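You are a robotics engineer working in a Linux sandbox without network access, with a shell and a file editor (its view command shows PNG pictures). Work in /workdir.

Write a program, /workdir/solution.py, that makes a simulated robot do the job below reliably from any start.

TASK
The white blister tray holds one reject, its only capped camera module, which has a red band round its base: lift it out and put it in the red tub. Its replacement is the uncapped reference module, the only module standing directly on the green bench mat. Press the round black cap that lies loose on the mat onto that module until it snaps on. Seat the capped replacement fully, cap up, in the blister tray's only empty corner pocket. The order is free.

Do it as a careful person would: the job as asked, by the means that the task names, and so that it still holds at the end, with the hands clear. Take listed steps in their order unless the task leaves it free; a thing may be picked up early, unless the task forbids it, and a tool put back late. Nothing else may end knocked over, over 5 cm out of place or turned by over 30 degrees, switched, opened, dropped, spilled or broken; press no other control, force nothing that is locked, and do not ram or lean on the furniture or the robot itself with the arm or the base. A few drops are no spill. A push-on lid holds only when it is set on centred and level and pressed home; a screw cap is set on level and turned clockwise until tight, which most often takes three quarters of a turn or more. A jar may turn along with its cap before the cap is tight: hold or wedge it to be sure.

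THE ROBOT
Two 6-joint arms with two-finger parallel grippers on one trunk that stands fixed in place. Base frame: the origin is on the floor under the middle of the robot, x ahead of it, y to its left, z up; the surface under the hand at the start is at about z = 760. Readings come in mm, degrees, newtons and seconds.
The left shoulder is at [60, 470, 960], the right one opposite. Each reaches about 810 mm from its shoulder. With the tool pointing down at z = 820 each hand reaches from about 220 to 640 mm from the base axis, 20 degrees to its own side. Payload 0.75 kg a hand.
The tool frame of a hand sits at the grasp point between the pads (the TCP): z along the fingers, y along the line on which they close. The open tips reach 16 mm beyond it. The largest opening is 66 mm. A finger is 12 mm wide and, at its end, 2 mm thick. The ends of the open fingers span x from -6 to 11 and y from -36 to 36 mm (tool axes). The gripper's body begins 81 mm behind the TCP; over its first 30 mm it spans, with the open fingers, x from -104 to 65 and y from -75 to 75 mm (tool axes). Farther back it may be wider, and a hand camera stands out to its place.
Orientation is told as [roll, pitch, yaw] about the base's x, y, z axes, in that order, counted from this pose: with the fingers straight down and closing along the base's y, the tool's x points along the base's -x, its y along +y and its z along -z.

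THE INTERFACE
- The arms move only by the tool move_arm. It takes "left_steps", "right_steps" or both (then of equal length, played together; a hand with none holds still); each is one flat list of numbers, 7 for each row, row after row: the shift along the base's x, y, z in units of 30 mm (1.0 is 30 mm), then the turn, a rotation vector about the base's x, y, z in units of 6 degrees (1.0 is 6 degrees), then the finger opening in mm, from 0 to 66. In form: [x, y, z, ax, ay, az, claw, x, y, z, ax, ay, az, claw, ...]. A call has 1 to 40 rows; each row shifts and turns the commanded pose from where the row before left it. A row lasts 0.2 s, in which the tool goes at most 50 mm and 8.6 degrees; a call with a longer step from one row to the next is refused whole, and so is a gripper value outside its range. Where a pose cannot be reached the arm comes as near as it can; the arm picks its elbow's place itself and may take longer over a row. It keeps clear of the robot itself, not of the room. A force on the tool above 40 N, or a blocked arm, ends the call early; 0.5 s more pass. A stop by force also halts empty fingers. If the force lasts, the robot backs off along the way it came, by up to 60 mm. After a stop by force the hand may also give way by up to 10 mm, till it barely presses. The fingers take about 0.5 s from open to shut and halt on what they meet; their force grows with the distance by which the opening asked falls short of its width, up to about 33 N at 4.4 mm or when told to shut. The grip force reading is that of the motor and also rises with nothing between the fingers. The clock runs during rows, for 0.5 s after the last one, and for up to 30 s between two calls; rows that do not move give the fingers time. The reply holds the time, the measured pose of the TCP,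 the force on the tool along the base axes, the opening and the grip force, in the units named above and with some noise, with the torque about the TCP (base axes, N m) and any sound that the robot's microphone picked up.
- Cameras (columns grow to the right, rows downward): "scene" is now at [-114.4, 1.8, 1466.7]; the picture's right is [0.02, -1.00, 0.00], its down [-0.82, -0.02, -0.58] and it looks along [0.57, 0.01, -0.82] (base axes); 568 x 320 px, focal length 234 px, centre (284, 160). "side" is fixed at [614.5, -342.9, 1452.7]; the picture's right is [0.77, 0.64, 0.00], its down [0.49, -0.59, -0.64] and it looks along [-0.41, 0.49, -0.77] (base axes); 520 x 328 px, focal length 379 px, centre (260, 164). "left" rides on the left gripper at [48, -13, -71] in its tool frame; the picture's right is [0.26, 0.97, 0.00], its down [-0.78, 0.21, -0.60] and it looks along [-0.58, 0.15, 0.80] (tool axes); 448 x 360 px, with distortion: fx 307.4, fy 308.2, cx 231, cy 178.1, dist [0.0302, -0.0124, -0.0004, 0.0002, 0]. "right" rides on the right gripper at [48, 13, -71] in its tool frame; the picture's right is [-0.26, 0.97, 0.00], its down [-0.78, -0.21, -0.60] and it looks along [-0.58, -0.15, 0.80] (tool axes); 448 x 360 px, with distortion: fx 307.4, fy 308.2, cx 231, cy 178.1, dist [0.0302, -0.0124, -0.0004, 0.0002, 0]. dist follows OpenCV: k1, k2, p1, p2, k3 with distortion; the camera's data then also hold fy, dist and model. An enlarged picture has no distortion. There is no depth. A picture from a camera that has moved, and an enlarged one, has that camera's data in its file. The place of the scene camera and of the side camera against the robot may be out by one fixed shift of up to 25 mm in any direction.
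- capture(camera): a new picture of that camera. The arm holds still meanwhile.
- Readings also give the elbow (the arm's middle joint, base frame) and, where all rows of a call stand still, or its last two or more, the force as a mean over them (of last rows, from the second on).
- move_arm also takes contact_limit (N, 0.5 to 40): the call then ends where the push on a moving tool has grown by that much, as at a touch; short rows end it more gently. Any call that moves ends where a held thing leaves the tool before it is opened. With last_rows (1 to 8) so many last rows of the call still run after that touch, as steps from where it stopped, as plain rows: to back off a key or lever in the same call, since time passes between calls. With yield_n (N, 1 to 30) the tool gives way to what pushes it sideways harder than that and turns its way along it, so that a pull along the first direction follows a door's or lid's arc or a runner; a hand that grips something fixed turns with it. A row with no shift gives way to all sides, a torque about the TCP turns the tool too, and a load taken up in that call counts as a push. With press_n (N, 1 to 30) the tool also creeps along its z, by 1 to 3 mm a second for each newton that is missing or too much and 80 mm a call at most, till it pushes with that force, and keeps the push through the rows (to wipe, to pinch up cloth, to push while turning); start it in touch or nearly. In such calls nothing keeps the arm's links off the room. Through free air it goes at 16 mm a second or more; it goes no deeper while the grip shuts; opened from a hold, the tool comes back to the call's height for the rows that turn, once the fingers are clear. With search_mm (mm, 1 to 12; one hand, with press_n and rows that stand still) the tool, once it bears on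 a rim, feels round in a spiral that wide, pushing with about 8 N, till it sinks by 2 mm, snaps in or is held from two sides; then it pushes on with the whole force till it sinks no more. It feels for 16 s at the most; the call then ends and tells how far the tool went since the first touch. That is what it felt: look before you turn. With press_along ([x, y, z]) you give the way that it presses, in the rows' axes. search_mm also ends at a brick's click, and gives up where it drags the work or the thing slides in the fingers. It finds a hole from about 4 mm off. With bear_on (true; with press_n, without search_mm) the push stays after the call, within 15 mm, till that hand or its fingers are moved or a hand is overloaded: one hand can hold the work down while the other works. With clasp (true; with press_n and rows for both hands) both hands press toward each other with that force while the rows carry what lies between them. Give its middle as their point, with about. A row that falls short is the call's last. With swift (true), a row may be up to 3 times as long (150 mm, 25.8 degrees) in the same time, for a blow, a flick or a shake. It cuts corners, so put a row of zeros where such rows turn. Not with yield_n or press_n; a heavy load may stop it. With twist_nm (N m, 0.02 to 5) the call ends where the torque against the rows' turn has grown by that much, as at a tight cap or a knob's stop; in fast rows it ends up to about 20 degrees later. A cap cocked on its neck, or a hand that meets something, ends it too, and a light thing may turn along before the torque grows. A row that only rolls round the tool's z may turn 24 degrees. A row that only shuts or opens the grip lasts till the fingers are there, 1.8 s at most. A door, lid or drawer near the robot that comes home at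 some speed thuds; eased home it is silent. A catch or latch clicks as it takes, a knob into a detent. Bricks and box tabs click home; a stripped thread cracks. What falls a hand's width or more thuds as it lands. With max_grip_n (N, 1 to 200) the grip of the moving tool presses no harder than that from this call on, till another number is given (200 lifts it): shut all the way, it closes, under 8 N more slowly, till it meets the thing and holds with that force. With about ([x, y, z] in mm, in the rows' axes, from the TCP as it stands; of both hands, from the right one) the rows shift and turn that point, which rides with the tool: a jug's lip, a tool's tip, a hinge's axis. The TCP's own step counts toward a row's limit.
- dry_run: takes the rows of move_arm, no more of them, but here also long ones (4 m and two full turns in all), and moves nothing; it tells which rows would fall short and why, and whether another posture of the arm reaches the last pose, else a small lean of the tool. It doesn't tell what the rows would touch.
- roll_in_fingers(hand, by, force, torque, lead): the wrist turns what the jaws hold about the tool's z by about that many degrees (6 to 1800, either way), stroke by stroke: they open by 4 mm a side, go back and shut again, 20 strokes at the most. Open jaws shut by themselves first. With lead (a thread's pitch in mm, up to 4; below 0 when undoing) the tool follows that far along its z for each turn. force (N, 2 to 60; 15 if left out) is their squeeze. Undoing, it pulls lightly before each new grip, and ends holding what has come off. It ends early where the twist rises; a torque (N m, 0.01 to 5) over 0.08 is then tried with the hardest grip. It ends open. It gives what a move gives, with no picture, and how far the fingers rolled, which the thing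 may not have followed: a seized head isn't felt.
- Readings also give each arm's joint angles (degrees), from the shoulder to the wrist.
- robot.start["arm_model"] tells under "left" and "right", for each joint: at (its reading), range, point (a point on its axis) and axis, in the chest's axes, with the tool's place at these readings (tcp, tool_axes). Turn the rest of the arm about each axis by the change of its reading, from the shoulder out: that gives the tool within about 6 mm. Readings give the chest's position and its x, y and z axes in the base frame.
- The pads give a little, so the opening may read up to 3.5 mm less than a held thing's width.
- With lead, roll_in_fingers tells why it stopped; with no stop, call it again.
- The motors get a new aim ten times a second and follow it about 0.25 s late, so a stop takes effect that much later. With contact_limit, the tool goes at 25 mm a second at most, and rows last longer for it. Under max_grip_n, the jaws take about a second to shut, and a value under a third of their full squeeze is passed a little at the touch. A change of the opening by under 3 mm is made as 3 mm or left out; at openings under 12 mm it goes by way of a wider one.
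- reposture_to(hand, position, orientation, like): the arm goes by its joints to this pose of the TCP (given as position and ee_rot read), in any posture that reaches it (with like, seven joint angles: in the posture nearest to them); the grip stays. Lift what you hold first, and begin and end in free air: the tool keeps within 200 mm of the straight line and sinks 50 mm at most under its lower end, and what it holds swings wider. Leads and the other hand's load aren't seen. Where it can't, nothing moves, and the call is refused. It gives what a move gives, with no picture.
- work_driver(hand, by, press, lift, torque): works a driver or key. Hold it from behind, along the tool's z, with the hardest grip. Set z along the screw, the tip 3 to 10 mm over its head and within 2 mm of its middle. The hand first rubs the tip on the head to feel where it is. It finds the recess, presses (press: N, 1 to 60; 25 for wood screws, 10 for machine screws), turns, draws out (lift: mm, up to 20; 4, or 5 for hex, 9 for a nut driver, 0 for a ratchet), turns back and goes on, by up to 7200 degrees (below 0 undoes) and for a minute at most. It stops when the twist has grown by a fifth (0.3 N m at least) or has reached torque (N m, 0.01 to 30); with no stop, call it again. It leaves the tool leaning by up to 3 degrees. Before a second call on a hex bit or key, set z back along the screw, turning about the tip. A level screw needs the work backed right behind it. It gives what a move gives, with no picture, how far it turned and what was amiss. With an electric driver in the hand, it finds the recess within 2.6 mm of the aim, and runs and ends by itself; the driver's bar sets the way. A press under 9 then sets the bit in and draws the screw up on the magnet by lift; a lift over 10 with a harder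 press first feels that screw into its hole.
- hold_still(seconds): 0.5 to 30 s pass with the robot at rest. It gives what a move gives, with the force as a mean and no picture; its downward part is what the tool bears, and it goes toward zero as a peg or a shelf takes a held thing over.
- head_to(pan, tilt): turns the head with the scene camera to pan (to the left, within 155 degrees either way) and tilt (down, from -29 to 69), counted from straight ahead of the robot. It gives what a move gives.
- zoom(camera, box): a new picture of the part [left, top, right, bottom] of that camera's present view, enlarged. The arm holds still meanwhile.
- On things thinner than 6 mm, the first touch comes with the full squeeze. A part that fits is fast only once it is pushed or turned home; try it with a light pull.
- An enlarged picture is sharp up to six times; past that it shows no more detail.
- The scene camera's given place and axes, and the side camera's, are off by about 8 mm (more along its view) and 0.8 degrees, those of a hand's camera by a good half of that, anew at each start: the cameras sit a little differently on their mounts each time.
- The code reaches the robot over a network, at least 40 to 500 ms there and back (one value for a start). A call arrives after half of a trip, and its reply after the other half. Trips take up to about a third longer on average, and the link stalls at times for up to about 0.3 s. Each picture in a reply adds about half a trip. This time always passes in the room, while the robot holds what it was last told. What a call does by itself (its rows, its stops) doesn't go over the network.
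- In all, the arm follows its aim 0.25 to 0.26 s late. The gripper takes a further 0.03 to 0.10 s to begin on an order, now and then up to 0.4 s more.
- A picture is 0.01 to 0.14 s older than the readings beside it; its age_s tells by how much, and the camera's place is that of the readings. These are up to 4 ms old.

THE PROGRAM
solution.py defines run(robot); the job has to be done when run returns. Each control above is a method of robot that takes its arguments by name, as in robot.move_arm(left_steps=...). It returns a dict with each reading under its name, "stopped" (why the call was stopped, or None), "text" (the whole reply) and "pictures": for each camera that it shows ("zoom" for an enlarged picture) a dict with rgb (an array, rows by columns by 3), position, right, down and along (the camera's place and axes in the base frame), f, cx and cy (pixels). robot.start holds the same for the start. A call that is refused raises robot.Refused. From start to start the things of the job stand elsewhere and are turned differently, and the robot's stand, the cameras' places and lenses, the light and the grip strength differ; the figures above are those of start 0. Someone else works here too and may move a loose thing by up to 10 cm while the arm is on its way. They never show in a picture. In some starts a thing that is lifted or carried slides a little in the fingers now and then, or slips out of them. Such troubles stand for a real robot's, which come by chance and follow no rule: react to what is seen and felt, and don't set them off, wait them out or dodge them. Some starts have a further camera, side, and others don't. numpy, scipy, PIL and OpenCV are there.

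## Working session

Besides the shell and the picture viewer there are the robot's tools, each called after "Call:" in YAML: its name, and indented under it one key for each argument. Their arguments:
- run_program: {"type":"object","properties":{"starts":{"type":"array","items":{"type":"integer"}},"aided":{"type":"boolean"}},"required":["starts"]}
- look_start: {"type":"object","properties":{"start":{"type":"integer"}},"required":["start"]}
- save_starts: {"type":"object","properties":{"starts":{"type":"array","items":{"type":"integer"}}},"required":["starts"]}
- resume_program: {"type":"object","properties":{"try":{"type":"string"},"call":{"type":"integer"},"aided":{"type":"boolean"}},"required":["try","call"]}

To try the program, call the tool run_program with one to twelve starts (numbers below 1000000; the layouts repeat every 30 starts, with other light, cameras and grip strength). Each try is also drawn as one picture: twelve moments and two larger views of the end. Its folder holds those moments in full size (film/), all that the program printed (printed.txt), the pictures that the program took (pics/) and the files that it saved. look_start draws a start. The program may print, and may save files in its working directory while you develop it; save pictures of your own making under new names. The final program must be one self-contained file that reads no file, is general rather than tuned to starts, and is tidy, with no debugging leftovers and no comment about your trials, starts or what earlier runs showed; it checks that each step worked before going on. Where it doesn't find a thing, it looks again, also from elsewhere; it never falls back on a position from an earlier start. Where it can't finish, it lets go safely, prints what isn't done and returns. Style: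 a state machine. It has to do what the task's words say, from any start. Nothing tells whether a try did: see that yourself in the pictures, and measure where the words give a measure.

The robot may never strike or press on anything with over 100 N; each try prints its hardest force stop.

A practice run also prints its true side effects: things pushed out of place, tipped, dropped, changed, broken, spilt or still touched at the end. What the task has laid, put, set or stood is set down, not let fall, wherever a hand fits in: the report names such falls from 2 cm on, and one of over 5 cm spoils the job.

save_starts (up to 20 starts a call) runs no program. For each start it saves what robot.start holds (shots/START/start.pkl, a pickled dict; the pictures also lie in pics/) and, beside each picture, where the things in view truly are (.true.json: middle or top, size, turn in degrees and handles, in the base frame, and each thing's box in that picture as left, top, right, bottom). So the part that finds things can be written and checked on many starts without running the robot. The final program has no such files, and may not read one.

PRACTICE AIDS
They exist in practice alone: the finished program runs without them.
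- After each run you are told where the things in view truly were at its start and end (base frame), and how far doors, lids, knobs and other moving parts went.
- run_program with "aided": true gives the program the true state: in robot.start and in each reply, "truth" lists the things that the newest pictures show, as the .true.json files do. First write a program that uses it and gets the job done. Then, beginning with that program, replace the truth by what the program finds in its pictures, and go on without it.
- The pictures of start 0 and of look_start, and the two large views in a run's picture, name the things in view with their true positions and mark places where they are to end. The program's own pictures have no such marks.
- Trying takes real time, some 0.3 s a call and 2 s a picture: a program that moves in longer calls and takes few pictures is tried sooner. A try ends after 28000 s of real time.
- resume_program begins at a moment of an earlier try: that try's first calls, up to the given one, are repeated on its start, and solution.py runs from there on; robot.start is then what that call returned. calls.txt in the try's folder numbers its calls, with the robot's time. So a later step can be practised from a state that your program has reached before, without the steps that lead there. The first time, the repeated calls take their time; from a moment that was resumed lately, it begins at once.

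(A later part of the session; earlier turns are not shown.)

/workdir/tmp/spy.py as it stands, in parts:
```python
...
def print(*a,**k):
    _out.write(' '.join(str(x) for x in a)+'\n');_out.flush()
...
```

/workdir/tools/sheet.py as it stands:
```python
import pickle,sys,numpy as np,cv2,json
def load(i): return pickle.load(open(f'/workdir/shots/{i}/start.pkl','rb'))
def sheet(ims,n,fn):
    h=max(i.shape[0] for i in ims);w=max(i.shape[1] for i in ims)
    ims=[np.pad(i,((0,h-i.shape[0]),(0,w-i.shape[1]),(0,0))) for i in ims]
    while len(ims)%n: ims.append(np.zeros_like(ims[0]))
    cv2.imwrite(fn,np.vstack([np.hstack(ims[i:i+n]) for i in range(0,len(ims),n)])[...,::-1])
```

```bash
cd /workdir && cat src/50_find.py src/60_survey.py src/80_plan.py
```

```text
# ---------------------------------------------------------------------------
# Finding things
# ---------------------------------------------------------------------------

def colours(view):
    """How green against red, and how yellow against blue, each pixel is."""
    rgb = smooth(view.rgb, 1.0)
    return [(rgb[..., 1] - rgb[..., k]) / (rgb.sum(2) + 20) for k in (0, 2)]


class Ground:
    """A picture laid flat on a level plane and sorted into mat, red and grey."""

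    def __init__(self, view, middle, reach, step=1.5):
        green, yellow = colours(view)
        level = np.median(green[green > 0.04]) if (green > 0.04).mean() > 0.02 else 0.1
        ticks = np.arange(-reach, reach + step, step)
        self.step = step
        self.points = np.stack(np.meshgrid(middle[0] + ticks, middle[1] + ticks, middle[2:], indexing="ij"), -1)[:, :, 0]
        pixels = view.project(self.points)
        self.seen = view.clear(pixels) & (view.depth(self.points) > 20)
        self.green, yellow = sample(green, pixels), sample(yellow, pixels)
        self.bright = sample(smooth(view.rgb.mean(2), 0.7), pixels)
        self.mat = self.seen & (self.green > 0.55 * level) & (yellow > -0.1)
        self.red = self.seen & (self.green < -0.07)
        self.grey = self.seen & ~self.mat & ~self.red & (np.abs(yellow) < 0.1)

    def share(self, mask, outer, inner=0.0):
        """The share of a ring round each point that the mask covers."""
        size = int(outer / self.step)
        radii = np.hypot(*np.mgrid[-size:size + 1, -size:size + 1]) * self.step
        ring = ((radii >= inner) & (radii <= outer)).astype(np.float32)
        return cv2.filter2D(mask.astype(np.float32), -1, ring / ring.sum(), borderType=cv2.BORDER_CONSTANT)

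    def small_things(self):
        """Middles of grey things of a cap's size that have mat round them, the clearest first."""
        mat, red, seen = (self.share(mask, 29, 23) for mask in (self.mat, self.red, self.seen))
        clear = (mat + 0.8 * red) / np.maximum(seen, 0.5)
        filled = self.share(self.grey, 9)
        score = smooth(filled * clear, 3 / self.step)
        peaks = (score == ndimage.maximum_filter(score, int(20 / self.step))) & (score > 0.5) & (mat > 0.25)
        peaks &= self.share(self.grey, 29, 23) < 0.3
        return [spot for spot in self.points[peaks][np.argsort(-score[peaks])] if self.contrast(spot) > 0.9]

    def contrast(self, spot):
        """The span of brightness at a spot, against the brightness round it. Shadows have little."""
        distance = np.linalg.norm(self.points - spot, axis=-1)
        dark, light = np.percentile(self.bright[distance < 14], (8, 95))
        return (light - dark) / max(np.median(self.bright[self.seen & (distance > 23) & (distance < 29)]), 1.0)

    def best_box(self, votes, size, yaws, within):
        """The rectangle whose outline best parts the votes for it from those against. Also gives
        its score, up to 1, and the share of its outline that has votes."""
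        count = int((np.linalg.norm(size) / 2 + 25) / self.step)
        grid = np.stack(np.mgrid[-count:count + 1, -count:count + 1], -1) * self.step
        near = np.linalg.norm(self.points - self.points.mean((0, 1)), axis=-1) <= within
        best = (None, -1.0, 0.0)
        for yaw in yaws:
            axes = yawed(yaw)
            beyond = (np.abs(grid @ axes[:2, :2]) - size / 2).max(-1)
            inner, outer = (beyond < 0) & (beyond > -25), (beyond > 0) & (beyond < 14)
            kernel = (inner / inner.sum() - outer / outer.sum()) / 2
            score = near * cv2.filter2D(votes, -1, kernel.astype(np.float32), borderType=cv2.BORDER_CONSTANT)
            if score.max() > best[1]:
                x, y = np.unravel_index(score.argmax(), score.shape)
                voted = np.pad(np.abs(votes), count)[x:x + 2 * count + 1, y:y + 2 * count + 1]
                best = (Pose(self.points[x, y], axes), float(score.max()), float((voted * np.abs(kernel)).sum()))
        return best

    def votes(self, mask):
        """1 where the mask holds, -1 where it is seen not to, and 0 where nothing is seen."""
        return (self.seen * (2.0 * mask - 1)).astype(np.float32)


def find_tub(view, middle, reach):
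    """The tub's foot, as the place that is red both at the height of its rim and on the mat."""
    foot, rim = (Ground(view, middle + UP * z, reach + 90, 2.5) for z in (0, TUB_HEIGHT))
    votes = np.minimum(foot.votes(foot.red), rim.votes(rim.red))
    tub, score, voted = foot.best_box(votes, TUB_SIZE, range(0, 180, 6), reach)
    print("  tub", tub.origin, round(score, 2), round(voted, 2))  #dbg
    return tub if score > max(0.4, 0.75 * voted) else None


def rough_tray(view, middle, reach, yaws):
    ground = Ground(view, middle, reach + 200, 3.0)
    return ground.best_box(ground.votes(ground.grey), TRAY_SIZE, yaws, reach)[:2]


def find_tray(view, guess, reach, tilt_sd):
    """The tray's top near a guess, and the share of its edges that were found."""
    yaws = guess.yaw + np.arange(-9, 10, 3)
    starts = sorted((rough_tray(view, guess.origin + UP * z, reach, yaws) for z in range(-30, 31, 10)),
                    key=lambda found: -found[1])
    best = guess, 0.0
    for tray, _ in starts:
        tray, _ = fit_edges(view, lambda pose: TRAY_OUTLINE, tray, (12, 12, 8, 4), 30, (tilt_sd, tilt_sd, 5), 8)
        best = max(best, fit_tray(view, tray, (5, 4, 3, 2, 1.5, 1), tilt_sd), key=lambda fit: fit[1])
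        if best[1] > 0.8:
            break
    return best


def fit_tray(view, guess, reaches, turn_sd):
    return fit_edges(view, lambda pose: TRAY_EDGES, guess, reaches, 10, turn_sd, 2)


def track_tray(view, guess):
    """Pose of the tray that is expected at the guess, or None."""
    tray, share = fit_tray(view, guess, (6, 4, 3, 2, 1.5, 1), 0.5)
    if share < 0.7:
        shifts = shifts_in_view(view, view.on_plane((view.cx, 90), guess.origin[2]), 13, 8, 1.3, 4)
        scores = search_edges(view, TRAY_EDGES[::3], guess, shifts, 2.0, 4.0)
        second = fit_tray(view, guess.moved(shifts[scores.argmax()]), (4, 3, 2, 1.5, 1), 0.5)
        tray, share = max((tray, share), second, key=lambda fit: fit[1])
    track.share = round(share, 2)  #dbg
    return tray if share > 0.55 else None


def read_pockets(view, tray):
    """Which pockets are empty and which show a cap: black modules darken a pocket, and a cap's top is grey."""
    bright = smooth(view.rgb.mean(2), 0.7)
    disc = np.array([[x, y, 0] for x in range(-6, 7, 2) for y in range(-6, 7, 2) if math.hypot(x, y) <= 6])
    centres = np.array([pocket_centre(*index) for index in np.ndindex(ROWS, COLUMNS)]).reshape(ROWS, COLUMNS, 1, 3)

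    def shade(points, percentile):
        return np.percentile(sample(bright, view.project(tray.to_world(points))), percentile, axis=-1)

    white = shade(TRAY_OUTLINE.points - 3 * TRAY_OUTLINE.across, 50)
    empty = shade(centres + disc * 1.5, 25) > 0.31 * white
    return empty, ~empty & (shade(centres + disc + UP * (CAP_SEAT + CAP_HEIGHT - POCKET_DEPTH), 30) > 0.3 * white)


def mat_below(view, cap):
    """The share of mat where a module under this cap would show its side."""
    side = Edges.join([Edges.ring(MODULE_RADIUS, z - CAP_SEAT, ANY) for z in (2, 4, 6)])
    pixels = view.project(cap.to_world(side.arc(cap.to_local(view.position), 0.6).points))
    return float(np.mean(sample(colours(view)[0], pixels) > 0.045))


# ---------------------------------------------------------------------------
# The survey with the head camera
# ---------------------------------------------------------------------------

WORK_MIDDLE = np.array([430.0, 30.0, BENCH_Z])
FARTHEST = 650.0
HEAD_AIMS = [(0, 50), (12, 46), (-12, 54)]


class Kind(enum.Enum):
    CAP = "loose cap"
    MODULE = "uncapped module"
    CAPPED = "capped module"
    UNCLEAR = "unclear thing"


@dataclass
class Thing:
    kind: Kind
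    foot: np.ndarray
    pocket: tuple = None


def within(box, size, point, margin=0.0):
    return bool((np.abs(box.to_local(point)[:2]) < size / 2 + margin).all())


def slid_to_height(view, point, z):
    return view.on_plane(view.project(point), z)


class Survey:
    """What the head camera shows of the tray, the tub and the loose things, with the mat at BENCH_Z."""

    def __init__(self, robot, aim, earlier):
        self.robot, self.lift = robot, 0.0
        robot.head_to(pan=aim[0], tilt=aim[1])
        self.whole = View(robot.capture(camera="scene")["pictures"]["scene"])
        self.tray = self.see_tray(earlier)
        area = self.look(WORK_MIDDLE, 240)
        self.ground = Ground(area, WORK_MIDDLE + UP * 8, 400)
        self.tub = find_tub(area, WORK_MIDDLE, 330)
        spots = [spot for spot in self.ground.small_things()
                 if spot[0] < FARTHEST and not within(self.tray, TRAY_SIZE, spot, 5)]
        self.things = [self.identify(spot) for spot in spots[:4]]
        print("survey", self.tray.origin, self.tub and self.tub.origin, *[f'{t.kind.name}{t.foot[:2].round().astype(int)}' for t in self.things])  #dbg

    def look(self, point, radius):
        box = self.whole.box_round(point - UP * self.lift, radius)
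        view = View(self.robot.zoom(camera="scene", box=box)["pictures"]["zoom"])
        return view.placed(view.pose.moved(UP * self.lift))

    def see_tray(self, earlier):
        top = WORK_MIDDLE + UP * TRAY_HEIGHT
        rough, _ = rough_tray(self.whole, top, 340, range(-90, 90, 6))
        view = self.look(rough.origin, 175)
        for yaw in (rough.yaw, rough.yaw + 90):
            usual = earlier.tray.yaw if earlier else 0.0
            yaw = usual + (yaw - usual + 90) % 180 - 90
            tray, share = find_tray(view, Pose(rough.origin, yawed(yaw)), 70, 0.3)
            if share > 0.7:
                self.empty, self.capped = read_pockets(view, tray)
                self.lift = top[2] - tray.origin[2]
                return Pose(at_height(tray.origin, top[2]), yawed(tray.yaw))
        raise Setback("the blister tray is not in sight")

    def identify(self, spot):
        view = self.look(spot, 30)
        cap, cap_share = fit_round_thing(view, cap_edges, Pose(spot - UP * 6), 9, 0, 0.3)
        module, module_share = fit_round_thing(view, module_edges, Pose(spot - UP * 9), 7, 0, 0.3)
        print("  identify", spot, round(cap_share, 2), round(module_share, 2), round(mat_below(view, cap), 2))  #dbg
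        if cap_share > 0.62:
            kind, rim = (Kind.CAP, 0.0) if mat_below(view, cap) > 0.5 else (Kind.CAPPED, CAP_SEAT)
            return Thing(kind, slid_to_height(view, cap.origin, BENCH_Z + rim) - UP * rim)
        if module_share > 0.45:
            return Thing(Kind.MODULE, slid_to_height(view, module.origin, BENCH_Z))
        return Thing(Kind.UNCLEAR, at_height(spot, BENCH_Z))

    def first(self, kind):
        return next((thing for thing in self.things if thing.kind is kind), None)

    def pocket_floor(self, pocket):
        return self.tray.to_world(pocket_centre(*pocket) - UP * POCKET_DEPTH)

    def free_spots(self):
        """Places with bare mat all round."""
        clear = self.ground.share(self.ground.mat, 55) > 0.985
        return self.ground.points[::10, ::10][clear[::10, ::10]] - UP * 8


# ---------------------------------------------------------------------------
# Choosing the hand and its stance
# ---------------------------------------------------------------------------

TILTS = range(12, 41, 4)
YAW_OFFSETS = (0, -15, 15, -30, 30, -45, 45)
EASY_COST = 4.0


def hand_points():
    """Points of the fingers, the gripper's underside and the camera's lines of sight, in tool axes."""
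    parts = [np.linspace(corners[k], corners[k + 4], 7) for corners in finger_solids(APPROACH_OPENING) for k in range(4)]
    parts += [np.linspace((65, -60, -81), (65, 60, -81), 5), np.linspace((62, -30, -58), (62, 30, -58), 3)]
    parts += [np.linspace(TIP + (18, 0, 6), (48, 0, -71), 9)]
    return np.concatenate(parts)


HAND_POINTS = hand_points()


def strain(hand, stance):
    """How awkward a stance is for the arm: near full stretch, or with the wrist nearly straight."""
    seed = np.array([0.0, 35, 100, 0, 30, 0])
    seed[0] = hand.kin.home[0] + hand.kin.axes[0, 2] * (hand.bearing(stance.place) - hand.bearing(hand.kin.tcp))
    cost = 0.0
    for height in (20, 90):
        q = hand.kin.inverse(Pose(stance.place + UP * height - stance.axes @ TIP, stance.axes), seed)
        if q is None:
            return np.inf
        cost += (max(0.0, 62 - q[2]) / 12) ** 2 + (max(0.0, 18 - q[4]) / 8) ** 2
    return cost


def crowding(stance, obstacles):
    """How near the hand comes to boxes, given as (foot pose, size, height)."""
    points = (HAND_POINTS - TIP) @ stance.axes.T + stance.place + UP * 4
    cost = 0.0
    for box, size, height in obstacles:
        local = box.to_local(points)
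        gap = np.c_[np.abs(local[:, :2]) - size / 2, local[:, 2] - height].max(1).min()
        cost += (max(0.0, 12 - gap) / 8) ** 2
    return cost


def best_stance(hand, place, tilt, survey):
    obstacles = [(Pose(thing.foot), np.full(2, 24.0), 23.0) for thing in survey.things
                 if flat_distance(thing.foot, place) > 20]
    if survey.tub and not within(survey.tub, TUB_SIZE, place):
        obstacles.append((survey.tub, TUB_SIZE, TUB_HEIGHT))
    best = (np.inf, None)
    for offset in YAW_OFFSETS:
        stance = Stance(place, hand.bearing(place) + offset, tilt)
        cost = (offset / 30) ** 2 + crowding(stance, obstacles)
        if cost < best[0]:
            best = min(best, (cost + strain(hand, stance), stance), key=lambda choice: choice[0])
    return best


@dataclass
class Route:
    cost: float
    hand: Hand
    start: Stance
    end: Stance


def best_route(hands, start, end, survey):
    """The easiest way for one hand to carry a thing upright from one place to another."""
    best = Route(np.inf, None, None, None)
    for hand, tilt in itertools.product(hands, TILTS):
        if max(hand.reach(start), hand.reach(end)) < 740:
            (first_cost, first), (last_cost, last) = (best_stance(hand, place, tilt, survey) for place in (start, end))
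            cost = first_cost + last_cost + ((tilt - 20) / 12) ** 2
            if cost < best.cost:
                best = Route(cost, hand, first, last)
    return best


def plan_route(hands, start, end, survey):
    """The route to the end, or to a free spot from where the other hand gets there more easily.
    Tells which of the two it is."""
    direct = best_route(hands, start, end, survey)
    if direct.cost < EASY_COST:
        return direct, True
    giver, taker = (min(hands, key=lambda hand: hand.reach(place)) for place in (start, end))
    spots = sorted(survey.free_spots(), key=lambda spot: max(hand.reach(spot) for hand in hands))
    best, total = direct, direct.cost
    if giver is not taker:
        for spot in spots[:12:3]:
            first, second = best_route([giver], start, spot, survey), best_route([taker], spot, end, survey)
            if first.cost + second.cost + 2 < total:
                best, total = first, first.cost + second.cost + 2
    if best.hand is None:
        raise Setback(f"no hand reaches from {np.round(start)} to {np.round(end)}")
    return best, best is direct
```

```bash
cd /workdir && cat src/70_hand.py src/90_job.py
```

```text
# ---------------------------------------------------------------------------
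# What a hand can do
# ---------------------------------------------------------------------------

CARRY_HEIGHT = 48.0
APPROACH_OPENING = 38.0
ENTRY_DEPTH = 2.7


@dataclass
class Stance:
    """How the tool stands at a place on the bench."""
    place: np.ndarray
    yaw: float
    tilt: float

    @property
    def axes(self):
        return tool_pose(self.yaw, self.tilt)


@dataclass
class Load:
    """A cap, or a capped module, that is held by the cap."""
    pose: Pose          # of the cap, from the hand's camera
    shape: object
    depth: float        # of the foot below the cap's rim
    source: Stance
    axes: np.ndarray    # of the tool as it took hold
    level: np.ndarray   # the mat's normal as it was seen there


class Hand(Arm):
    """An arm that steers by its camera. Its poses are as read from the motors, so they are
    a little off, but the fingers and the things that they go to are off alike."""

    def __init__(self, robot, side):
        super().__init__(robot, side)
        self.sign = 1 if side == "left" else -1
        self.calibrated = False
        self.shift = np.zeros(3)    # from where the survey has a thing to where this hand sees it
        self.load = None

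    # Places and ways

    @property
    def camera(self):
        return self.camera_at(self.tool).pose

    @property
    def held(self):
        return self.camera.carry(self.load.pose)

    def reach(self, point):
        return flat_distance(point, self.kin.shoulder)

    def bearing(self, point):
        return math.degrees(math.atan2(*(point - self.kin.shoulder)[1::-1]))

    def slant(self, point):
        """The way in for each mm of descent, along which none of the big joints turns back."""
        return yawed(self.bearing(point)) @ np.array([0.45, 0.2, -1.0])

    def park(self):
        rest = Pose((250, 380 * self.sign, 980), tool_pose(-25 * self.sign, 0))
        if np.linalg.norm(rest.origin - self.tool.origin) > 35:
            self.go(rest, within=30, pace=35)

    def rise(self, height):
        self.go(self.tool.moved(UP * height), within=12, pace=12)

    def face(self, point, axes, distance):
        """Goes to where the camera has the point in view, clear of the fingers."""
        camera = self.camera_at(Pose((0, 0, 0), axes)).pose
        sight = unit(camera.carry(self.fingers).to_world(TIP + (18, 0, 0)) - camera.origin)
        self.go(Pose(point - camera.origin - sight * distance, axes), within=12)

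    def hover(self, point, axes):
        """Carries the load, low over the bench, to just short of a point."""
        foot = self.tool.to_local(self.held.to_world(-UP * self.load.depth))
        short = yawed(self.bearing(point)) @ (-26, -10, CARRY_HEIGHT)
        self.go(Pose(point + short - axes @ foot, axes), within=8, pace=16)

    def aimed(self, handle, target, turning):
        """The tool's pose that brings a handle, which rides with it, onto a target."""
        spin = swing(handle.up, target.up) if turning else np.eye(3)
        return Pose(target.origin + spin @ (self.tool.origin - handle.origin), spin @ self.tool.axes)

    def close_in(self, handle, target, measure, heights):
        """Brings a handle down the slant toward a target, through the heights. `measure` looks
        afresh and gives both their poses; the last ones are returned."""
        way = self.slant(target.origin)
        self.go(self.aimed(handle, target, True).moved(-way * 40))
        self.go(self.aimed(*measure(), True).moved(-way * 29), within=8, pace=8)
        for height in heights:
            self.advance(self.aimed(*measure(), False).origin - way * height)
        return measure()

    def enter(self, handle, target, measure):
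        """Leads a handle a little way into the mouth at the target, so gently that a miss does no harm.
        Returns both their poses, or None if the hand is not lined up for it."""
        handle, target = self.close_in(handle, target, measure, (20, 11, 4.5))
        gap = target.origin - handle.origin
        height = -gap @ target.up
        outward, sideways, _ = yawed(self.bearing(target.origin)).T @ (gap + height * target.up) / max(height, 1.0)
        if not (0.1 < outward < 0.9 and -0.05 < sideways < 0.6):
            return None
        self.advance(self.tool.origin + gap * (1 + ENTRY_DEPTH / height))
        return measure()

    # Seeing

    def past_hand(self, view):
        """The picture less what the fingers and their load cover."""
        fingers = view.pose.carry(self.fingers)
        solids = [fingers.to_world(corners) for corners in finger_solids(self.width)]
        if self.load:
            body = cylinder(MODULE_RADIUS + 0.5, -self.load.depth, CAP_HEIGHT)
            solids.append(view.pose.carry(self.load.pose).to_world(body))
        return view.without(solids)

    def wide_view(self):
        view = self.look()
        if not self.calibrated:
            fingers, share = fit_fingers(view, view.pose.carry(self.mount), self.width)
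            print(self.side, "fingers", round(share, 2), self.mount.relative(view.pose.relative(fingers)).origin)  #dbg
            if share > 0.7:
                self.fingers, self.calibrated = view.pose.relative(fingers), True
        return self.past_hand(view)

    def seek(self, place, axes, finder, name):
        """Looks at a place of the survey, then round it from higher up, until the finder has a pose."""
        expected = place + self.shift
        outward = yawed(self.bearing(place))[:, 0]
        for distance, beyond in ((230, 0), (290, 70), (290, -70)):
            if self.load:
                self.hover(expected + outward * beyond / 3, axes)
                self.see_load()
            else:
                self.face(expected + UP * 8 + outward * beyond, axes, distance)
            view = self.wide_view()
            found = finder(view, expected) if self.calibrated else None
            if found is not None:
                return found
        raise Setback(f"the {self.side} hand does not see the {name}")

    def seek_round_thing(self, place, axes, shape, rim, level, name):
        def finder(view, expected):
            spots = Ground(view, expected + UP * 8, 150).small_things()
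            for spot in sorted(spots, key=lambda spot: flat_distance(spot, expected))[:3]:
                guess = Pose(spot + UP * (rim / 2 - 7), level)
                pose, share = fit_round_thing(self.look(spot, 28), shape, guess, 8, 26, 3.0)
                print("  cand", name, spot, pose.origin, pose.up, round(share, 2))  #dbg
                if share > 0.65:
                    return pose
            return None

        pose = self.seek(place, axes, finder, name)
        self.note_shift(place, pose.to_world(-UP * rim))
        return pose

    def seek_tray(self, tray, pocket, axes):
        def finder(view, expected):
            pose, share = find_tray(view, tray.moved(self.shift), 60, 3.0)
            print("  tray", pose.origin, pose.up, round(share, 2))  #dbg
            return pose if share > 0.58 else None

        centre = pocket_centre(*pocket)
        pose = self.seek(tray.to_world(centre), axes, finder, "tray")
        self.note_shift(tray.to_world(centre), pose.to_world(centre))
        return pose

    def seek_tub(self, tub, axes):
        return self.seek(tub.origin, axes, lambda view, expected: find_tub(view, expected, 130), "tub")

    def note_shift(self, surveyed, seen):
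        if flat_distance(surveyed + self.shift, seen) < 50:
            self.shift = seen - surveyed

    def see_load(self, view=None):
        """Fits the load again, since it may slide in the fingers."""
        view = view or self.look(self.held.origin + UP * 2, 24)
        pose = track(view, self.load.shape, view.pose.carry(self.load.pose), 3.0, (-7, 0, 7))
        if pose is None:
            raise Setback(f"the load is no longer seen in the {self.side} hand")
        self.load.pose = view.pose.relative(pose)
        return pose

    # Taking and leaving

    def take(self, cap, shape, depth, stance):
        """Takes hold of a cap, loose or on its module, and lifts it."""
        clearance = 5.08 * math.sin(math.radians(stance.tilt)) + (0.0 if depth else 0.5)
        upright = tool_pose(0, stance.tilt).T
        pinch = Pose(TIP - upright @ (1.0, 0, clearance), upright)

        def measure():
            nonlocal cap
            cap = track(self.look(cap.origin + UP * 4, 28), shape, cap, 2.0)
            if cap is None:
                raise Setback("the thing to be taken is no longer where it was")
            print("  take", self.camera.carry(self.fingers).carry(pinch).to_local(cap.origin), cap.up, track.share)  #dbg
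            return self.camera.carry(self.fingers).carry(pinch), cap

        self.opening = APPROACH_OPENING
        handle, cap = self.close_in(self.camera.carry(self.fingers).carry(pinch), cap, measure, (20, 10))
        self.advance(self.aimed(handle, cap, False).origin)
        axes, seen = self.tool.axes, self.camera.relative(cap)
        self.set_opening(0, max_grip_n=10.0)
        self.set_opening(0)
        print("  grip", self.width, self.reply[self.side + "_gripper_force"])  #dbg
        if not 18 < self.width < 28:
            raise Setback(f"the fingers shut to {self.width:.0f} mm, which is no cap's width")
        self.load = Load(seen, shape, depth, stance, axes, cap.up)
        self.rise(CARRY_HEIGHT)
        self.see_load()
        print("  held", self.fingers.relative(self.load.pose).origin, self.held.up - cap.up, self.width)  #dbg

    def turned_to(self, stance):
        """The tool's axes that keep the load upright in a stance, and level axes there."""
        spin = yawed(stance.yaw - self.load.source.yaw)
        return spin @ self.load.axes, swing(UP, spin @ self.load.level)

    def lower_until_borne(self, up, most):
        """Goes down in short steps until the tool no longer follows. Tells whether it came to rest."""
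        for _ in range(int(most / 3.5) + 1):
            before = self.tool.origin[2]
            self.sink(-up * 3.5)
            print("  lower", round(before - self.tool.origin[2], 1), self.force)  #dbg
            if before - self.tool.origin[2] < 1.5:
                return True
        return False

    def set_down(self, foot, level):
        """Sets the load on the mat or on the tub's floor, whose height is known roughly."""
        target, way = Pose(foot + UP * self.load.depth, level), self.slant(foot)
        self.go(self.aimed(self.held, target, True).moved(-way * CARRY_HEIGHT), within=8)
        self.go(self.aimed(self.see_load(), target, True).moved(-way * 24), within=8, pace=8)
        self.advance(self.aimed(self.held, target, False).origin - way * 8)
        if not self.lower_until_borne(UP, 28):
            raise Setback("nothing bears the load where it was to be set down")
        self.let_go()

    def let_go(self):
        self.load = None
        self.set_opening(APPROACH_OPENING)
        self.rise(CARRY_HEIGHT + 10)

    def push(self, way, forces):
        """Presses along a way with one force after the other until something snaps, then eases off.
        Tells whether it heard the snap."""
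        self.set_opening(0, max_grip_n=200.0)
        start, rest, snapped = self.q.copy(), self.command.copy(), False
        for force in forces:
            self.play(list(np.linspace(self.command, self.lean(rest + self.q - start, way * force), 4)[[1, 2, 3, 3]]))
            snapped = "heard: snap" in self.reply["text"]
            print("  push", force, self.tool.origin, self.force, snapped)  #dbg
            if snapped:
                break
        self.play(list(np.linspace(self.command, self.q, 6)[1:]))
        return snapped


# ---------------------------------------------------------------------------
# The job
# ---------------------------------------------------------------------------

class State(enum.Enum):
    SURVEY = enum.auto()
    PICK_UP = enum.auto()
    PRESS_CAP = enum.auto()
    SEAT = enum.auto()
    DISCARD = enum.auto()
    PASS_ON = enum.auto()
    RECOVER = enum.auto()
    FINISH = enum.auto()
    DONE = enum.auto()


def is_within(part, mouth, depth):
    """Whether a part has gone level into a mouth by that depth."""
    x, y, z = mouth.to_local(part.origin)
    return z < -depth and math.hypot(x, y) < 3.5 and angle_between(part.up, mouth.up) < 9


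class Job:
    """Caps the replacement, seats it and discards the reject. Every carry starts from a new survey."""

    MOST_SETBACKS = 1
    ATTEMPTS = 5

    def __init__(self, robot):
        self.robot = robot
        self.hands = [Hand(robot, side) for side in ("left", "right")]
        self.survey = None
        self.goal_pocket = self.reject_pocket = None
        self.thing = self.route = self.delivery = None
        self.snapped = self.seated = self.discarded = False
        self.setbacks = 0

    @property
    def hand(self):
        return self.route.hand

    def run(self):
        steps = {State.SURVEY: self.look_over, State.PICK_UP: self.pick_up, State.PRESS_CAP: self.press_cap,
                 State.SEAT: self.seat, State.DISCARD: self.discard, State.PASS_ON: self.pass_on,
                 State.RECOVER: self.recover, State.FINISH: self.finish}
        state = State.SURVEY
        while state is not State.DONE:
            print(f"== {state.name} t={self.hands[0].reply['time']:.0f}/{self.hands[1].reply['time']:.0f}"); self.robot.tag = state.name  #dbg
            try:
                state = steps[state]()
            except (Setback, self.robot.Refused) as trouble:
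                print(f"{state.name}: {trouble}")
                self.setbacks += 1
                state = State.RECOVER if self.setbacks <= self.MOST_SETBACKS else State.DONE

    def look_over(self):
        for hand in self.hands:
            hand.park()
        self.survey = survey = Survey(self.robot, HEAD_AIMS[0], self.survey)
        if self.goal_pocket is None:
            corners = [corner for corner in itertools.product((0, ROWS - 1), (0, COLUMNS - 1)) if survey.empty[corner]]
            capped = [tuple(pocket) for pocket in np.argwhere(survey.capped)]
            if len(corners) != 1 or len(capped) != 1:
                raise Setback("the tray does not show one empty corner and one capped module")
            self.goal_pocket, self.reject_pocket = corners[0], capped[0]
        if not self.seated:
            replacement = survey.first(Kind.CAPPED)
            if replacement:
                return self.carry(replacement, survey.pocket_floor(self.goal_pocket), State.SEAT)
            cap, module = survey.first(Kind.CAP), survey.first(Kind.MODULE)
            if not (cap and module):
                raise Setback("the cap and the replacement are not both in sight")
            return self.carry(cap, module.foot, State.PRESS_CAP)
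        if not self.discarded:
            if survey.capped[self.reject_pocket]:
                reject = Thing(Kind.CAPPED, survey.pocket_floor(self.reject_pocket), self.reject_pocket)
            else:
                reject = survey.first(Kind.CAPPED)
            if not (reject and survey.tub):
                raise Setback("the reject and the tub are not both in sight")
            return self.carry(reject, survey.tub.origin, State.DISCARD)
        return State.FINISH

    def carry(self, thing, place, delivery):
        self.route, direct = plan_route(self.hands, thing.foot, place, self.survey)
        self.thing, self.delivery = thing, delivery if direct else State.PASS_ON
        r = self.route; print("route", r.hand.side, round(r.cost, 1), self.delivery.name, r.start.tilt, [(round(r.hand.reach(s.place)), round(s.yaw - r.hand.bearing(s.place))) for s in (r.start, r.end)])  #dbg
        return State.PICK_UP

    def pick_up(self):
        hand, thing, stance = self.hand, self.thing, self.route.start
        depth = 0.0 if thing.kind is Kind.CAP else CAP_SEAT
        shape = capped_edges if thing.kind is Kind.CAPPED and not self.seated and not thing.pocket else cap_edges
        hand.opening = 66.0
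        if thing.pocket:
            tray = hand.seek_tray(self.survey.tray, thing.pocket, stance.axes)
            cap = tray.carry(Pose(pocket_centre(*thing.pocket) + UP * (depth - POCKET_DEPTH)))
        else:
            cap = hand.seek_round_thing(thing.foot, stance.axes, shape, depth, np.eye(3), thing.kind.value)
        hand.take(cap, shape, depth, stance)
        return self.delivery

    def press_cap(self):
        hand = self.hand
        axes, level = hand.turned_to(self.route.end)
        module = hand.seek_round_thing(self.route.end.place, axes, module_edges, 0.0, level, "replacement")
        top = Pose(UP * MODULE_HEIGHT)
        frame = yawed(hand.bearing(module.origin))  #dbg

        def measure():
            nonlocal module
            apart = np.linalg.norm(hand.held.origin - module.origin)
            view = hand.look((hand.held.origin + module.origin) / 2 + UP * 5, 22 + 0.28 * apart)
            cap = hand.see_load(view)
            module = track(hand.past_hand(view), module_edges, Pose(module.origin, level), 0.5)
            if module is None:
                raise Setback("the replacement is no longer where it was")
            print("  press", frame.T @ level @ module.to_local(cap.origin), frame.T @ (cap.up - module.up), track.share, self.robot.rel())  #dbg
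            return cap, module.carry(top)

        for _ in range(self.ATTEMPTS):
            poses = hand.enter(hand.held, Pose(module.origin, level).carry(top), measure)
            if poses and is_within(*poses, 1.5):
                cap, mouth = poses
                hand.sink(-mouth.up * (mouth.to_local(cap.origin)[2] + 5.5))
                if is_within(*measure(), 3.0):
                    self.snapped = hand.push(-mouth.up, (3, 6, 9, 12, 15))
                    hand.let_go()
                    return State.SURVEY
            hand.rise(25)
            measure()
        raise Setback("the cap does not go over the module")

    def seat(self):
        hand = self.hand
        axes, _ = hand.turned_to(self.route.end)
        tray = hand.seek_tray(self.survey.tray, self.goal_pocket, axes)
        pocket, foot = Pose(pocket_centre(*self.goal_pocket)), Pose(-UP * CAP_SEAT)
        frame = yawed(hand.bearing(self.route.end.place))  #dbg

        def measure():
            nonlocal tray
            cap = hand.see_load()
            tray = track_tray(hand.past_hand(hand.look()), tray)
            if tray is None:
                raise Setback("the tray is no longer where it was")
            print("  seat", frame.T @ tray.axes @ tray.carry(pocket).to_local(cap.carry(foot).origin), frame.T @ (cap.up - tray.up), track.share, self.robot.rel("fourth end pocket", "reference module"))  #dbg
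            return cap.carry(foot), tray.carry(pocket)

        for _ in range(self.ATTEMPTS):
            poses = hand.enter(hand.held.carry(foot), tray.carry(pocket), measure)
            if poses and is_within(*poses, 1.5):
                hand.lower_until_borne(tray.up, POCKET_DEPTH + 2)
                if is_within(*measure(), POCKET_DEPTH - 2.5):
                    hand.push(-tray.up, (3,))
                    hand.let_go()
                    self.seated = True
                    return State.SURVEY
            hand.rise(30)
            measure()
        raise Setback("the replacement does not go into the pocket")

    def discard(self):
        hand = self.hand
        axes, level = hand.turned_to(self.route.end)
        tub = hand.seek_tub(self.survey.tub, axes)
        hand.set_down(tub.origin + UP * 4, level)
        self.discarded = True
        return State.SURVEY

    def pass_on(self):
        self.put_on_mat(self.route.end)
        return State.SURVEY

    def put_on_mat(self, stance):
        hand = self.hand
        axes, level = hand.turned_to(stance)
        hand.hover(stance.place + hand.shift, axes)
        hand.set_down(stance.place + hand.shift, level)

    def recover(self):
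        for hand in self.hands:
            if hand.load and hand.width > 15:
                hand.rise(max(0.0, BENCH_Z + 90 - hand.tool.origin[2]))
                source = hand.load.source
                spot = min(self.survey.free_spots(), key=lambda spot: flat_distance(spot, source.place))
                self.put_on_mat(Stance(spot if self.thing.pocket else source.place, source.yaw, source.tilt))
            elif hand.tool.origin[2] < BENCH_Z + 90:
                hand.let_go()
            hand.load = None
        return State.SURVEY

    def finish(self):
        return State.DONE


def run(robot):
    Job(robot).run()
```

```bash
cd /workdir && cat tools/build.py tools/dev.py tools/brief.py tools/pics.py tmp/spy.py tmp/watch.py tmp/expM.py
```

```text
import sys,glob,re
final=sys.argv[1:]==['final']
parts=sorted(glob.glob('/workdir/src/*.py'))+([] if final else sys.argv[1:])
s=''.join(open(f).read() if i==0 else '\n\n'+open(f).read().lstrip('\n') for i,f in enumerate(parts))
if final: s=''.join(l for l in s.splitlines(True) if not l.rstrip().endswith('#dbg'))
open('/workdir/solution.py','w').write(s)
compile(s,'solution.py','exec')
import sys,pickle,json,glob,os
for f in sorted(glob.glob('/workdir/src/*.py')): exec(compile(open(f).read(),f,'exec'))
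np.set_printoptions(precision=2,suppress=True,linewidth=200)
sys.path.insert(0,'/workdir/tools')
from sheet import sheet
def draw(view,pose,edges,sc=2,im=None,col=(255,255,0),gain=1):
    if im is None: im=cv2.resize(np.clip(255*(view.rgb/255.)**(1/gain),0,255).astype(np.uint8),None,fx=sc,fy=sc,interpolation=cv2.INTER_CUBIC)
    if edges is None: return im
    for u,v in view.project(pose.to_world(edges.points)):
        if abs(u)<3000 and abs(v)<3000: cv2.circle(im,(int(round(((u+.5)*sc-.5)*8)),int(round(((v+.5)*sc-.5)*8))),6,col,-1,cv2.LINE_AA,3)
    return im
def label(im,t): cv2.putText(im,t,(3,14),0,.5,(0,255,255),1);return im
def filepic(fn):
    p=json.load(open(fn[:-4]+'.json'));p['rgb']=cv2.imread(fn)[...,::-1].copy();return p
def rectify(view,pose,x0,x1,y0,y1,res,z=0):
    X,Y=np.meshgrid(np.arange(x0,x1,res),np.arange(y0,y1,res),indexing='ij')
    return sample(view.rgb,view.project(pose.to_world(np.stack([X,Y,np.full_like(X,z)],-1))))
import sys,re,glob
# brief.py runprefix [regex]
rx=sys.argv[2] if len(sys.argv)>2 else r'^[A-Z_]+:|!!|^route|^calls|Error|File'
for d in sorted(glob.glob('/workdir/runs/'+sys.argv[1]+'*'),key=lambda d:int(d.split('start')[-1])):
    print('--',d.split('/')[-1])
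    for l in open(d+'/log.txt'):
        if re.search(rx,l): print(re.sub(r'\[ +','[',re.sub(r'  +',' ',l.rstrip()))[:150])
import sys,pickle,re;sys.path.insert(0,'/workdir/tools')
from sheet import *
# usage: pics.py out ncols run:regex[:slice] ...
ims=[]
for spec in sys.argv[3:]:
    run,rx,*sl=spec.split('@')
    m,T,data=pickle.load(open('runs/'+run+'/data.pkl','rb'))
    sel=[(i,d) for i,d in enumerate(data) if re.search(rx,d['tag']+(' wide' if d['pic'].get('dist') is not None else ' zoom'))]
    if sl: sel=eval('sel['+sl[0]+']')
    for i,d in sel:
        im=d['pic']['rgb'].copy();cv2.putText(im,f"{run[4:]} {i} n{d.get('n')} {d['tag']}",(3,12),0,.42,(255,255,0),1);ims.append(im)
sheet(ims,int(sys.argv[2]),sys.argv[1]);print(len(ims))
import pickle,traceback,time
np.set_printoptions(precision=2,suppress=True,linewidth=200,sign=' ',floatmode='fixed')
_out=open('log.txt','w')
def print(*a,**k):
    _out.write(' '.join(str(x) for x in a)+'\n');_out.flush()
class Spy:
    def __init__(s,robot): s.r=robot;s.start=robot.start;s.T={};s.log=[];s.tag='';s.n=0;s.note(robot.start);s.Refused=robot.Refused
    def note(s,rep):
        tr=rep.get('truth') or []
        if isinstance(tr,dict): tr=tr['things']
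        s.truth=tr
        for t in tr:
            n=t['name'];c=t.get('centre',t.get('top'))
            if n=='round cap' and (c[0]>590 or any(u['name'].startswith('red-') and np.linalg.norm(np.subtract(u['centre'],c))<9 for u in tr)): continue
            if n!='camera module': s.T[n]=np.array(c);s.T[n+' tilt']=t.get('tilt')
    def rel(s,a='reference module',b='round cap'):
        if a in s.T and b in s.T: return f"T{(s.T[b]-s.T[a]).astype(int)} {s.T[a+' tilt']} {s.T[b+' tilt']}"
        return ''
    def __getattr__(s,name):
        def f(**k):
            s.n+=1
            rep=getattr(s.r,name)(**k);s.note(rep)
            for c,p in rep.get('pictures',{}).items(): s.log.append(dict(tag=f"{s.tag} {k.get('camera')}",pic=p,truth=s.truth,n=s.n))
            for l in rep['text'].split('\n'):
                if l.startswith('heard'): print('   !!',s.n,l)
            if rep.get('stopped'): print('   !! stopped',s.n,rep['stopped'])
            return rep
        return f
    def save(s): pickle.dump((None,s.T,s.log),open('data.pkl','wb'))
def run(robot):
    robot=Spy(robot)
    try: Job(robot).run()
    except Exception: print(traceback.format_exc())
    finally: print('calls',robot.n,'pics',len(robot.log),'cpu',round(time.process_time()));robot.save()
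_play=Hand.play
def _watch(self,*a,**k):
    _play(self,*a,**k)
    if self.load and self.width>15:
        v=self.look(self.held.origin+UP*2,24)
        p=track(v,cap_edges,v.pose.carry(self.load.pose),3.0,(-7,0,7))
        if p is None: print('  slid lost');return
        r=self.fingers.relative(v.pose.relative(p));old=getattr(self.load,'was',None)
        if old is None or np.linalg.norm(r.origin-old.origin)>0.9 or angle_between(r.up,old.up)>2.5:
            print('  slid',self.robot.n,r.origin.round(1),round(angle_between(r.up,old.up)) if old else '',self.width,'h',round(self.tool.origin[2]-776));self.load.was=r
Hand.play=_watch
def tip_over(job,hand,rng,name,lean=-42):
    robot=job.robot
    spots=[s for s in job.survey.free_spots() if s[0]>330 and 370<hand.reach(s)<470] or sorted(job.survey.free_spots(),key=lambda s:abs(hand.reach(s)-420))[:3]
    spot=spots[rng.integers(len(spots))]
    yaw=hand.bearing(spot)+rng.choice([-100,-60,0,60,100])
    axes=tool_pose(yaw,lean)
    mid=tool_pose(hand.bearing(spot),0)
    hand.go(Pose(spot+UP*90,mid),within=12)
    hand.go(Pose(spot+UP*70,tool_pose(yaw,0)),Pose(spot+UP*60,axes),within=12)
    c=hand.held.to_world(UP*(5.6-hand.load.depth/2))
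    hand.go(hand.tool.moved(spot+hand.shift+UP*22-c),within=3,pace=8)
    print('G release',name,yaw,hand.held.up)
    hand.load=None;hand.set_opening(45);hand.rise(80)
    hand.go(Pose(spot+UP*110,tool_pose(yaw,0)),Pose(spot+UP*110,mid),within=20)
    show(job,hand,name)
def show(job,hand,name):
    robot=job.robot
    hand.park();robot.tag='ODD'+name[:3]
    job.survey=Survey(robot,HEAD_AIMS[0],job.survey)
    p=robot.T[name];print('G rests',name,p,robot.T[name+' tilt'],[(t.kind.name,t.foot[:2].round()) for t in job.survey.things])
    hand.opening=66
    for off in(-70,0,70):
        try:
            hand.face(p,tool_pose(hand.bearing(p)+off,15 if hand.reach(p)<560 else 25),190)
            v=hand.wide_view();s=Ground(v,p,80).small_things()
            hand.look(min(s,key=lambda s:flat_distance(s,p)) if s else p,30)
        except Setback as e: print('G',e)
    hand.go(Pose(hand.tool.origin,tool_pose(hand.bearing(p),15)),within=20)
    hand.park();robot.tag=''
def experiment(job):
    robot=job.robot
    rng=np.random.default_rng(int(abs(robot.start['left_position'][2])*100))
    job.look_over()
    left,right=job.hands
    job.route.start.tilt=min(40,job.route.start.tilt+12)
    job.pick_up()
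    if rng.random()<0.5:
        tip_over(job,job.hand,rng,'round cap')
    else:
        job.press_cap();job.look_over()
        job.route,_=best_route([left],job.thing.foot,job.thing.foot,job.survey),0
        job.route.start.tilt=36
        job.pick_up();tip_over(job,left,rng,'reference module')
    job.seated=True;job.look_over();job.route=best_route([right],job.thing.foot,job.thing.foot,job.survey);job.route.start.tilt=32
    job.pick_up();tip_over(job,right,rng,'red-banded reject module')
Job.run=experiment
```

```bash
cd /workdir && ls runs | tail -50 | tr '\n' ' '; python3 - <<'E'
import pickle
m,T,data=pickle.load(open('runs/022_start10/data.pkl','rb'))
for i,d in enumerate(data):
    if 'ODD' in d['tag']: print(i,d['tag'],d['pic']['rgb'].shape,round(d['pic']['f']),end=' | ')
print([ (t['name'],t.get('centre'),t.get('size'),t.get('tilt'),t.get('yaw')) for t in data[38]['truth'] if t['name']!='camera module'])
print(data[38]['truth'][0])
E
python3 tools/pics.py tmp/a.png 3 '022_start10@ODDref scene@0:3' '018_start6@scene@-3:' '019_start13@scene@-4:-1'
```

```text
015_start19 015_start2 015_start35 015_start38 015_start4 015_start47 015_start9 016_start5 016_start8 017_start0 017_start1 017_start14 017_start3 017_start5 017_start6 018_start14 018_start2 018_start4 018_start5 018_start6 018_start7 019_start10 019_start11 019_start12 019_start13 019_start15 019_start16 019_start17 019_start18 019_start19 019_start9 020_start11 020_start12 020_start13 020_start16 020_start6 020_start9 021_start0 021_start10 021_start17 021_start2 021_start4 022_start1 022_start10 022_start14 022_start17 022_start18 022_start3 022_start5 022_start7 33 ODDref scene (320, 568, 3) 254 | 34 ODDref scene (320, 568, 3) 856 | 35 ODDref scene (320, 568, 3) 585 | 36 ODDref scene (320, 568, 3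) 1519 | 37 ODDref left (360, 448, 3) 307 | 38 ODDref left (358, 448, 3) 1095 | 39 ODDref left (360, 448, 3) 307 | 40 ODDref left (358, 448, 3) 1113 | 41 ODDref left (360, 448, 3) 307 | 42 ODDref left (358, 448, 3) 1130 | 53 ODDred scene (320, 568, 3) 254 | 54 ODDred scene (320, 568, 3) 869 | 55 ODDred scene (320, 568, 3) 586 | 56 ODDred scene (320, 568, 3) 1534 | 57 ODDred right (360, 448, 3) 307 | 58 ODDred right (358, 448, 3) 1111 | 59 ODDred right (360, 448, 3) 307 | 60 ODDred right (358, 448, 3) 1096 | 61 ODDred right (360, 448, 3) 307 | 62 ODDred right (358, 448, 3) 1031 | [('red-banded reject module', [382.0, -103.0, 771.0], [25.0, 25.0, 20.0], 0, -90.0), ('reject tub', [335.0, 94.0, 777.0], [90.0, 110.0, 35.0], 0, -175.0), ('reference module', [491.0, 336.0, 772.0], [25.0, 25.0, 20.0], 90, -172.0), ('fourth end pocket', None, [28.0, 28.0], None, 90.0), ('round cap', [492.0, 329.0, 772.0], [24.0, 24.0, 11.0], 90, -172.0), ('round cap', [614.0, 84.0, 785.0], [24.0, 24.0, 11.0], 0, -150.0), ('round cap', [648.0, 92.0, 785.0], [24.0, 24.0, 11.0], 0, -145.0)]
{'name': 'red-banded reject module', 'centre': [382.0, -103.0, 771.0], 'size': [25.0, 25.0, 20.0], 'yaw': -90.0, 'tilt': 0, 'foot_top_z': [761.0, 781.0]}
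9
```

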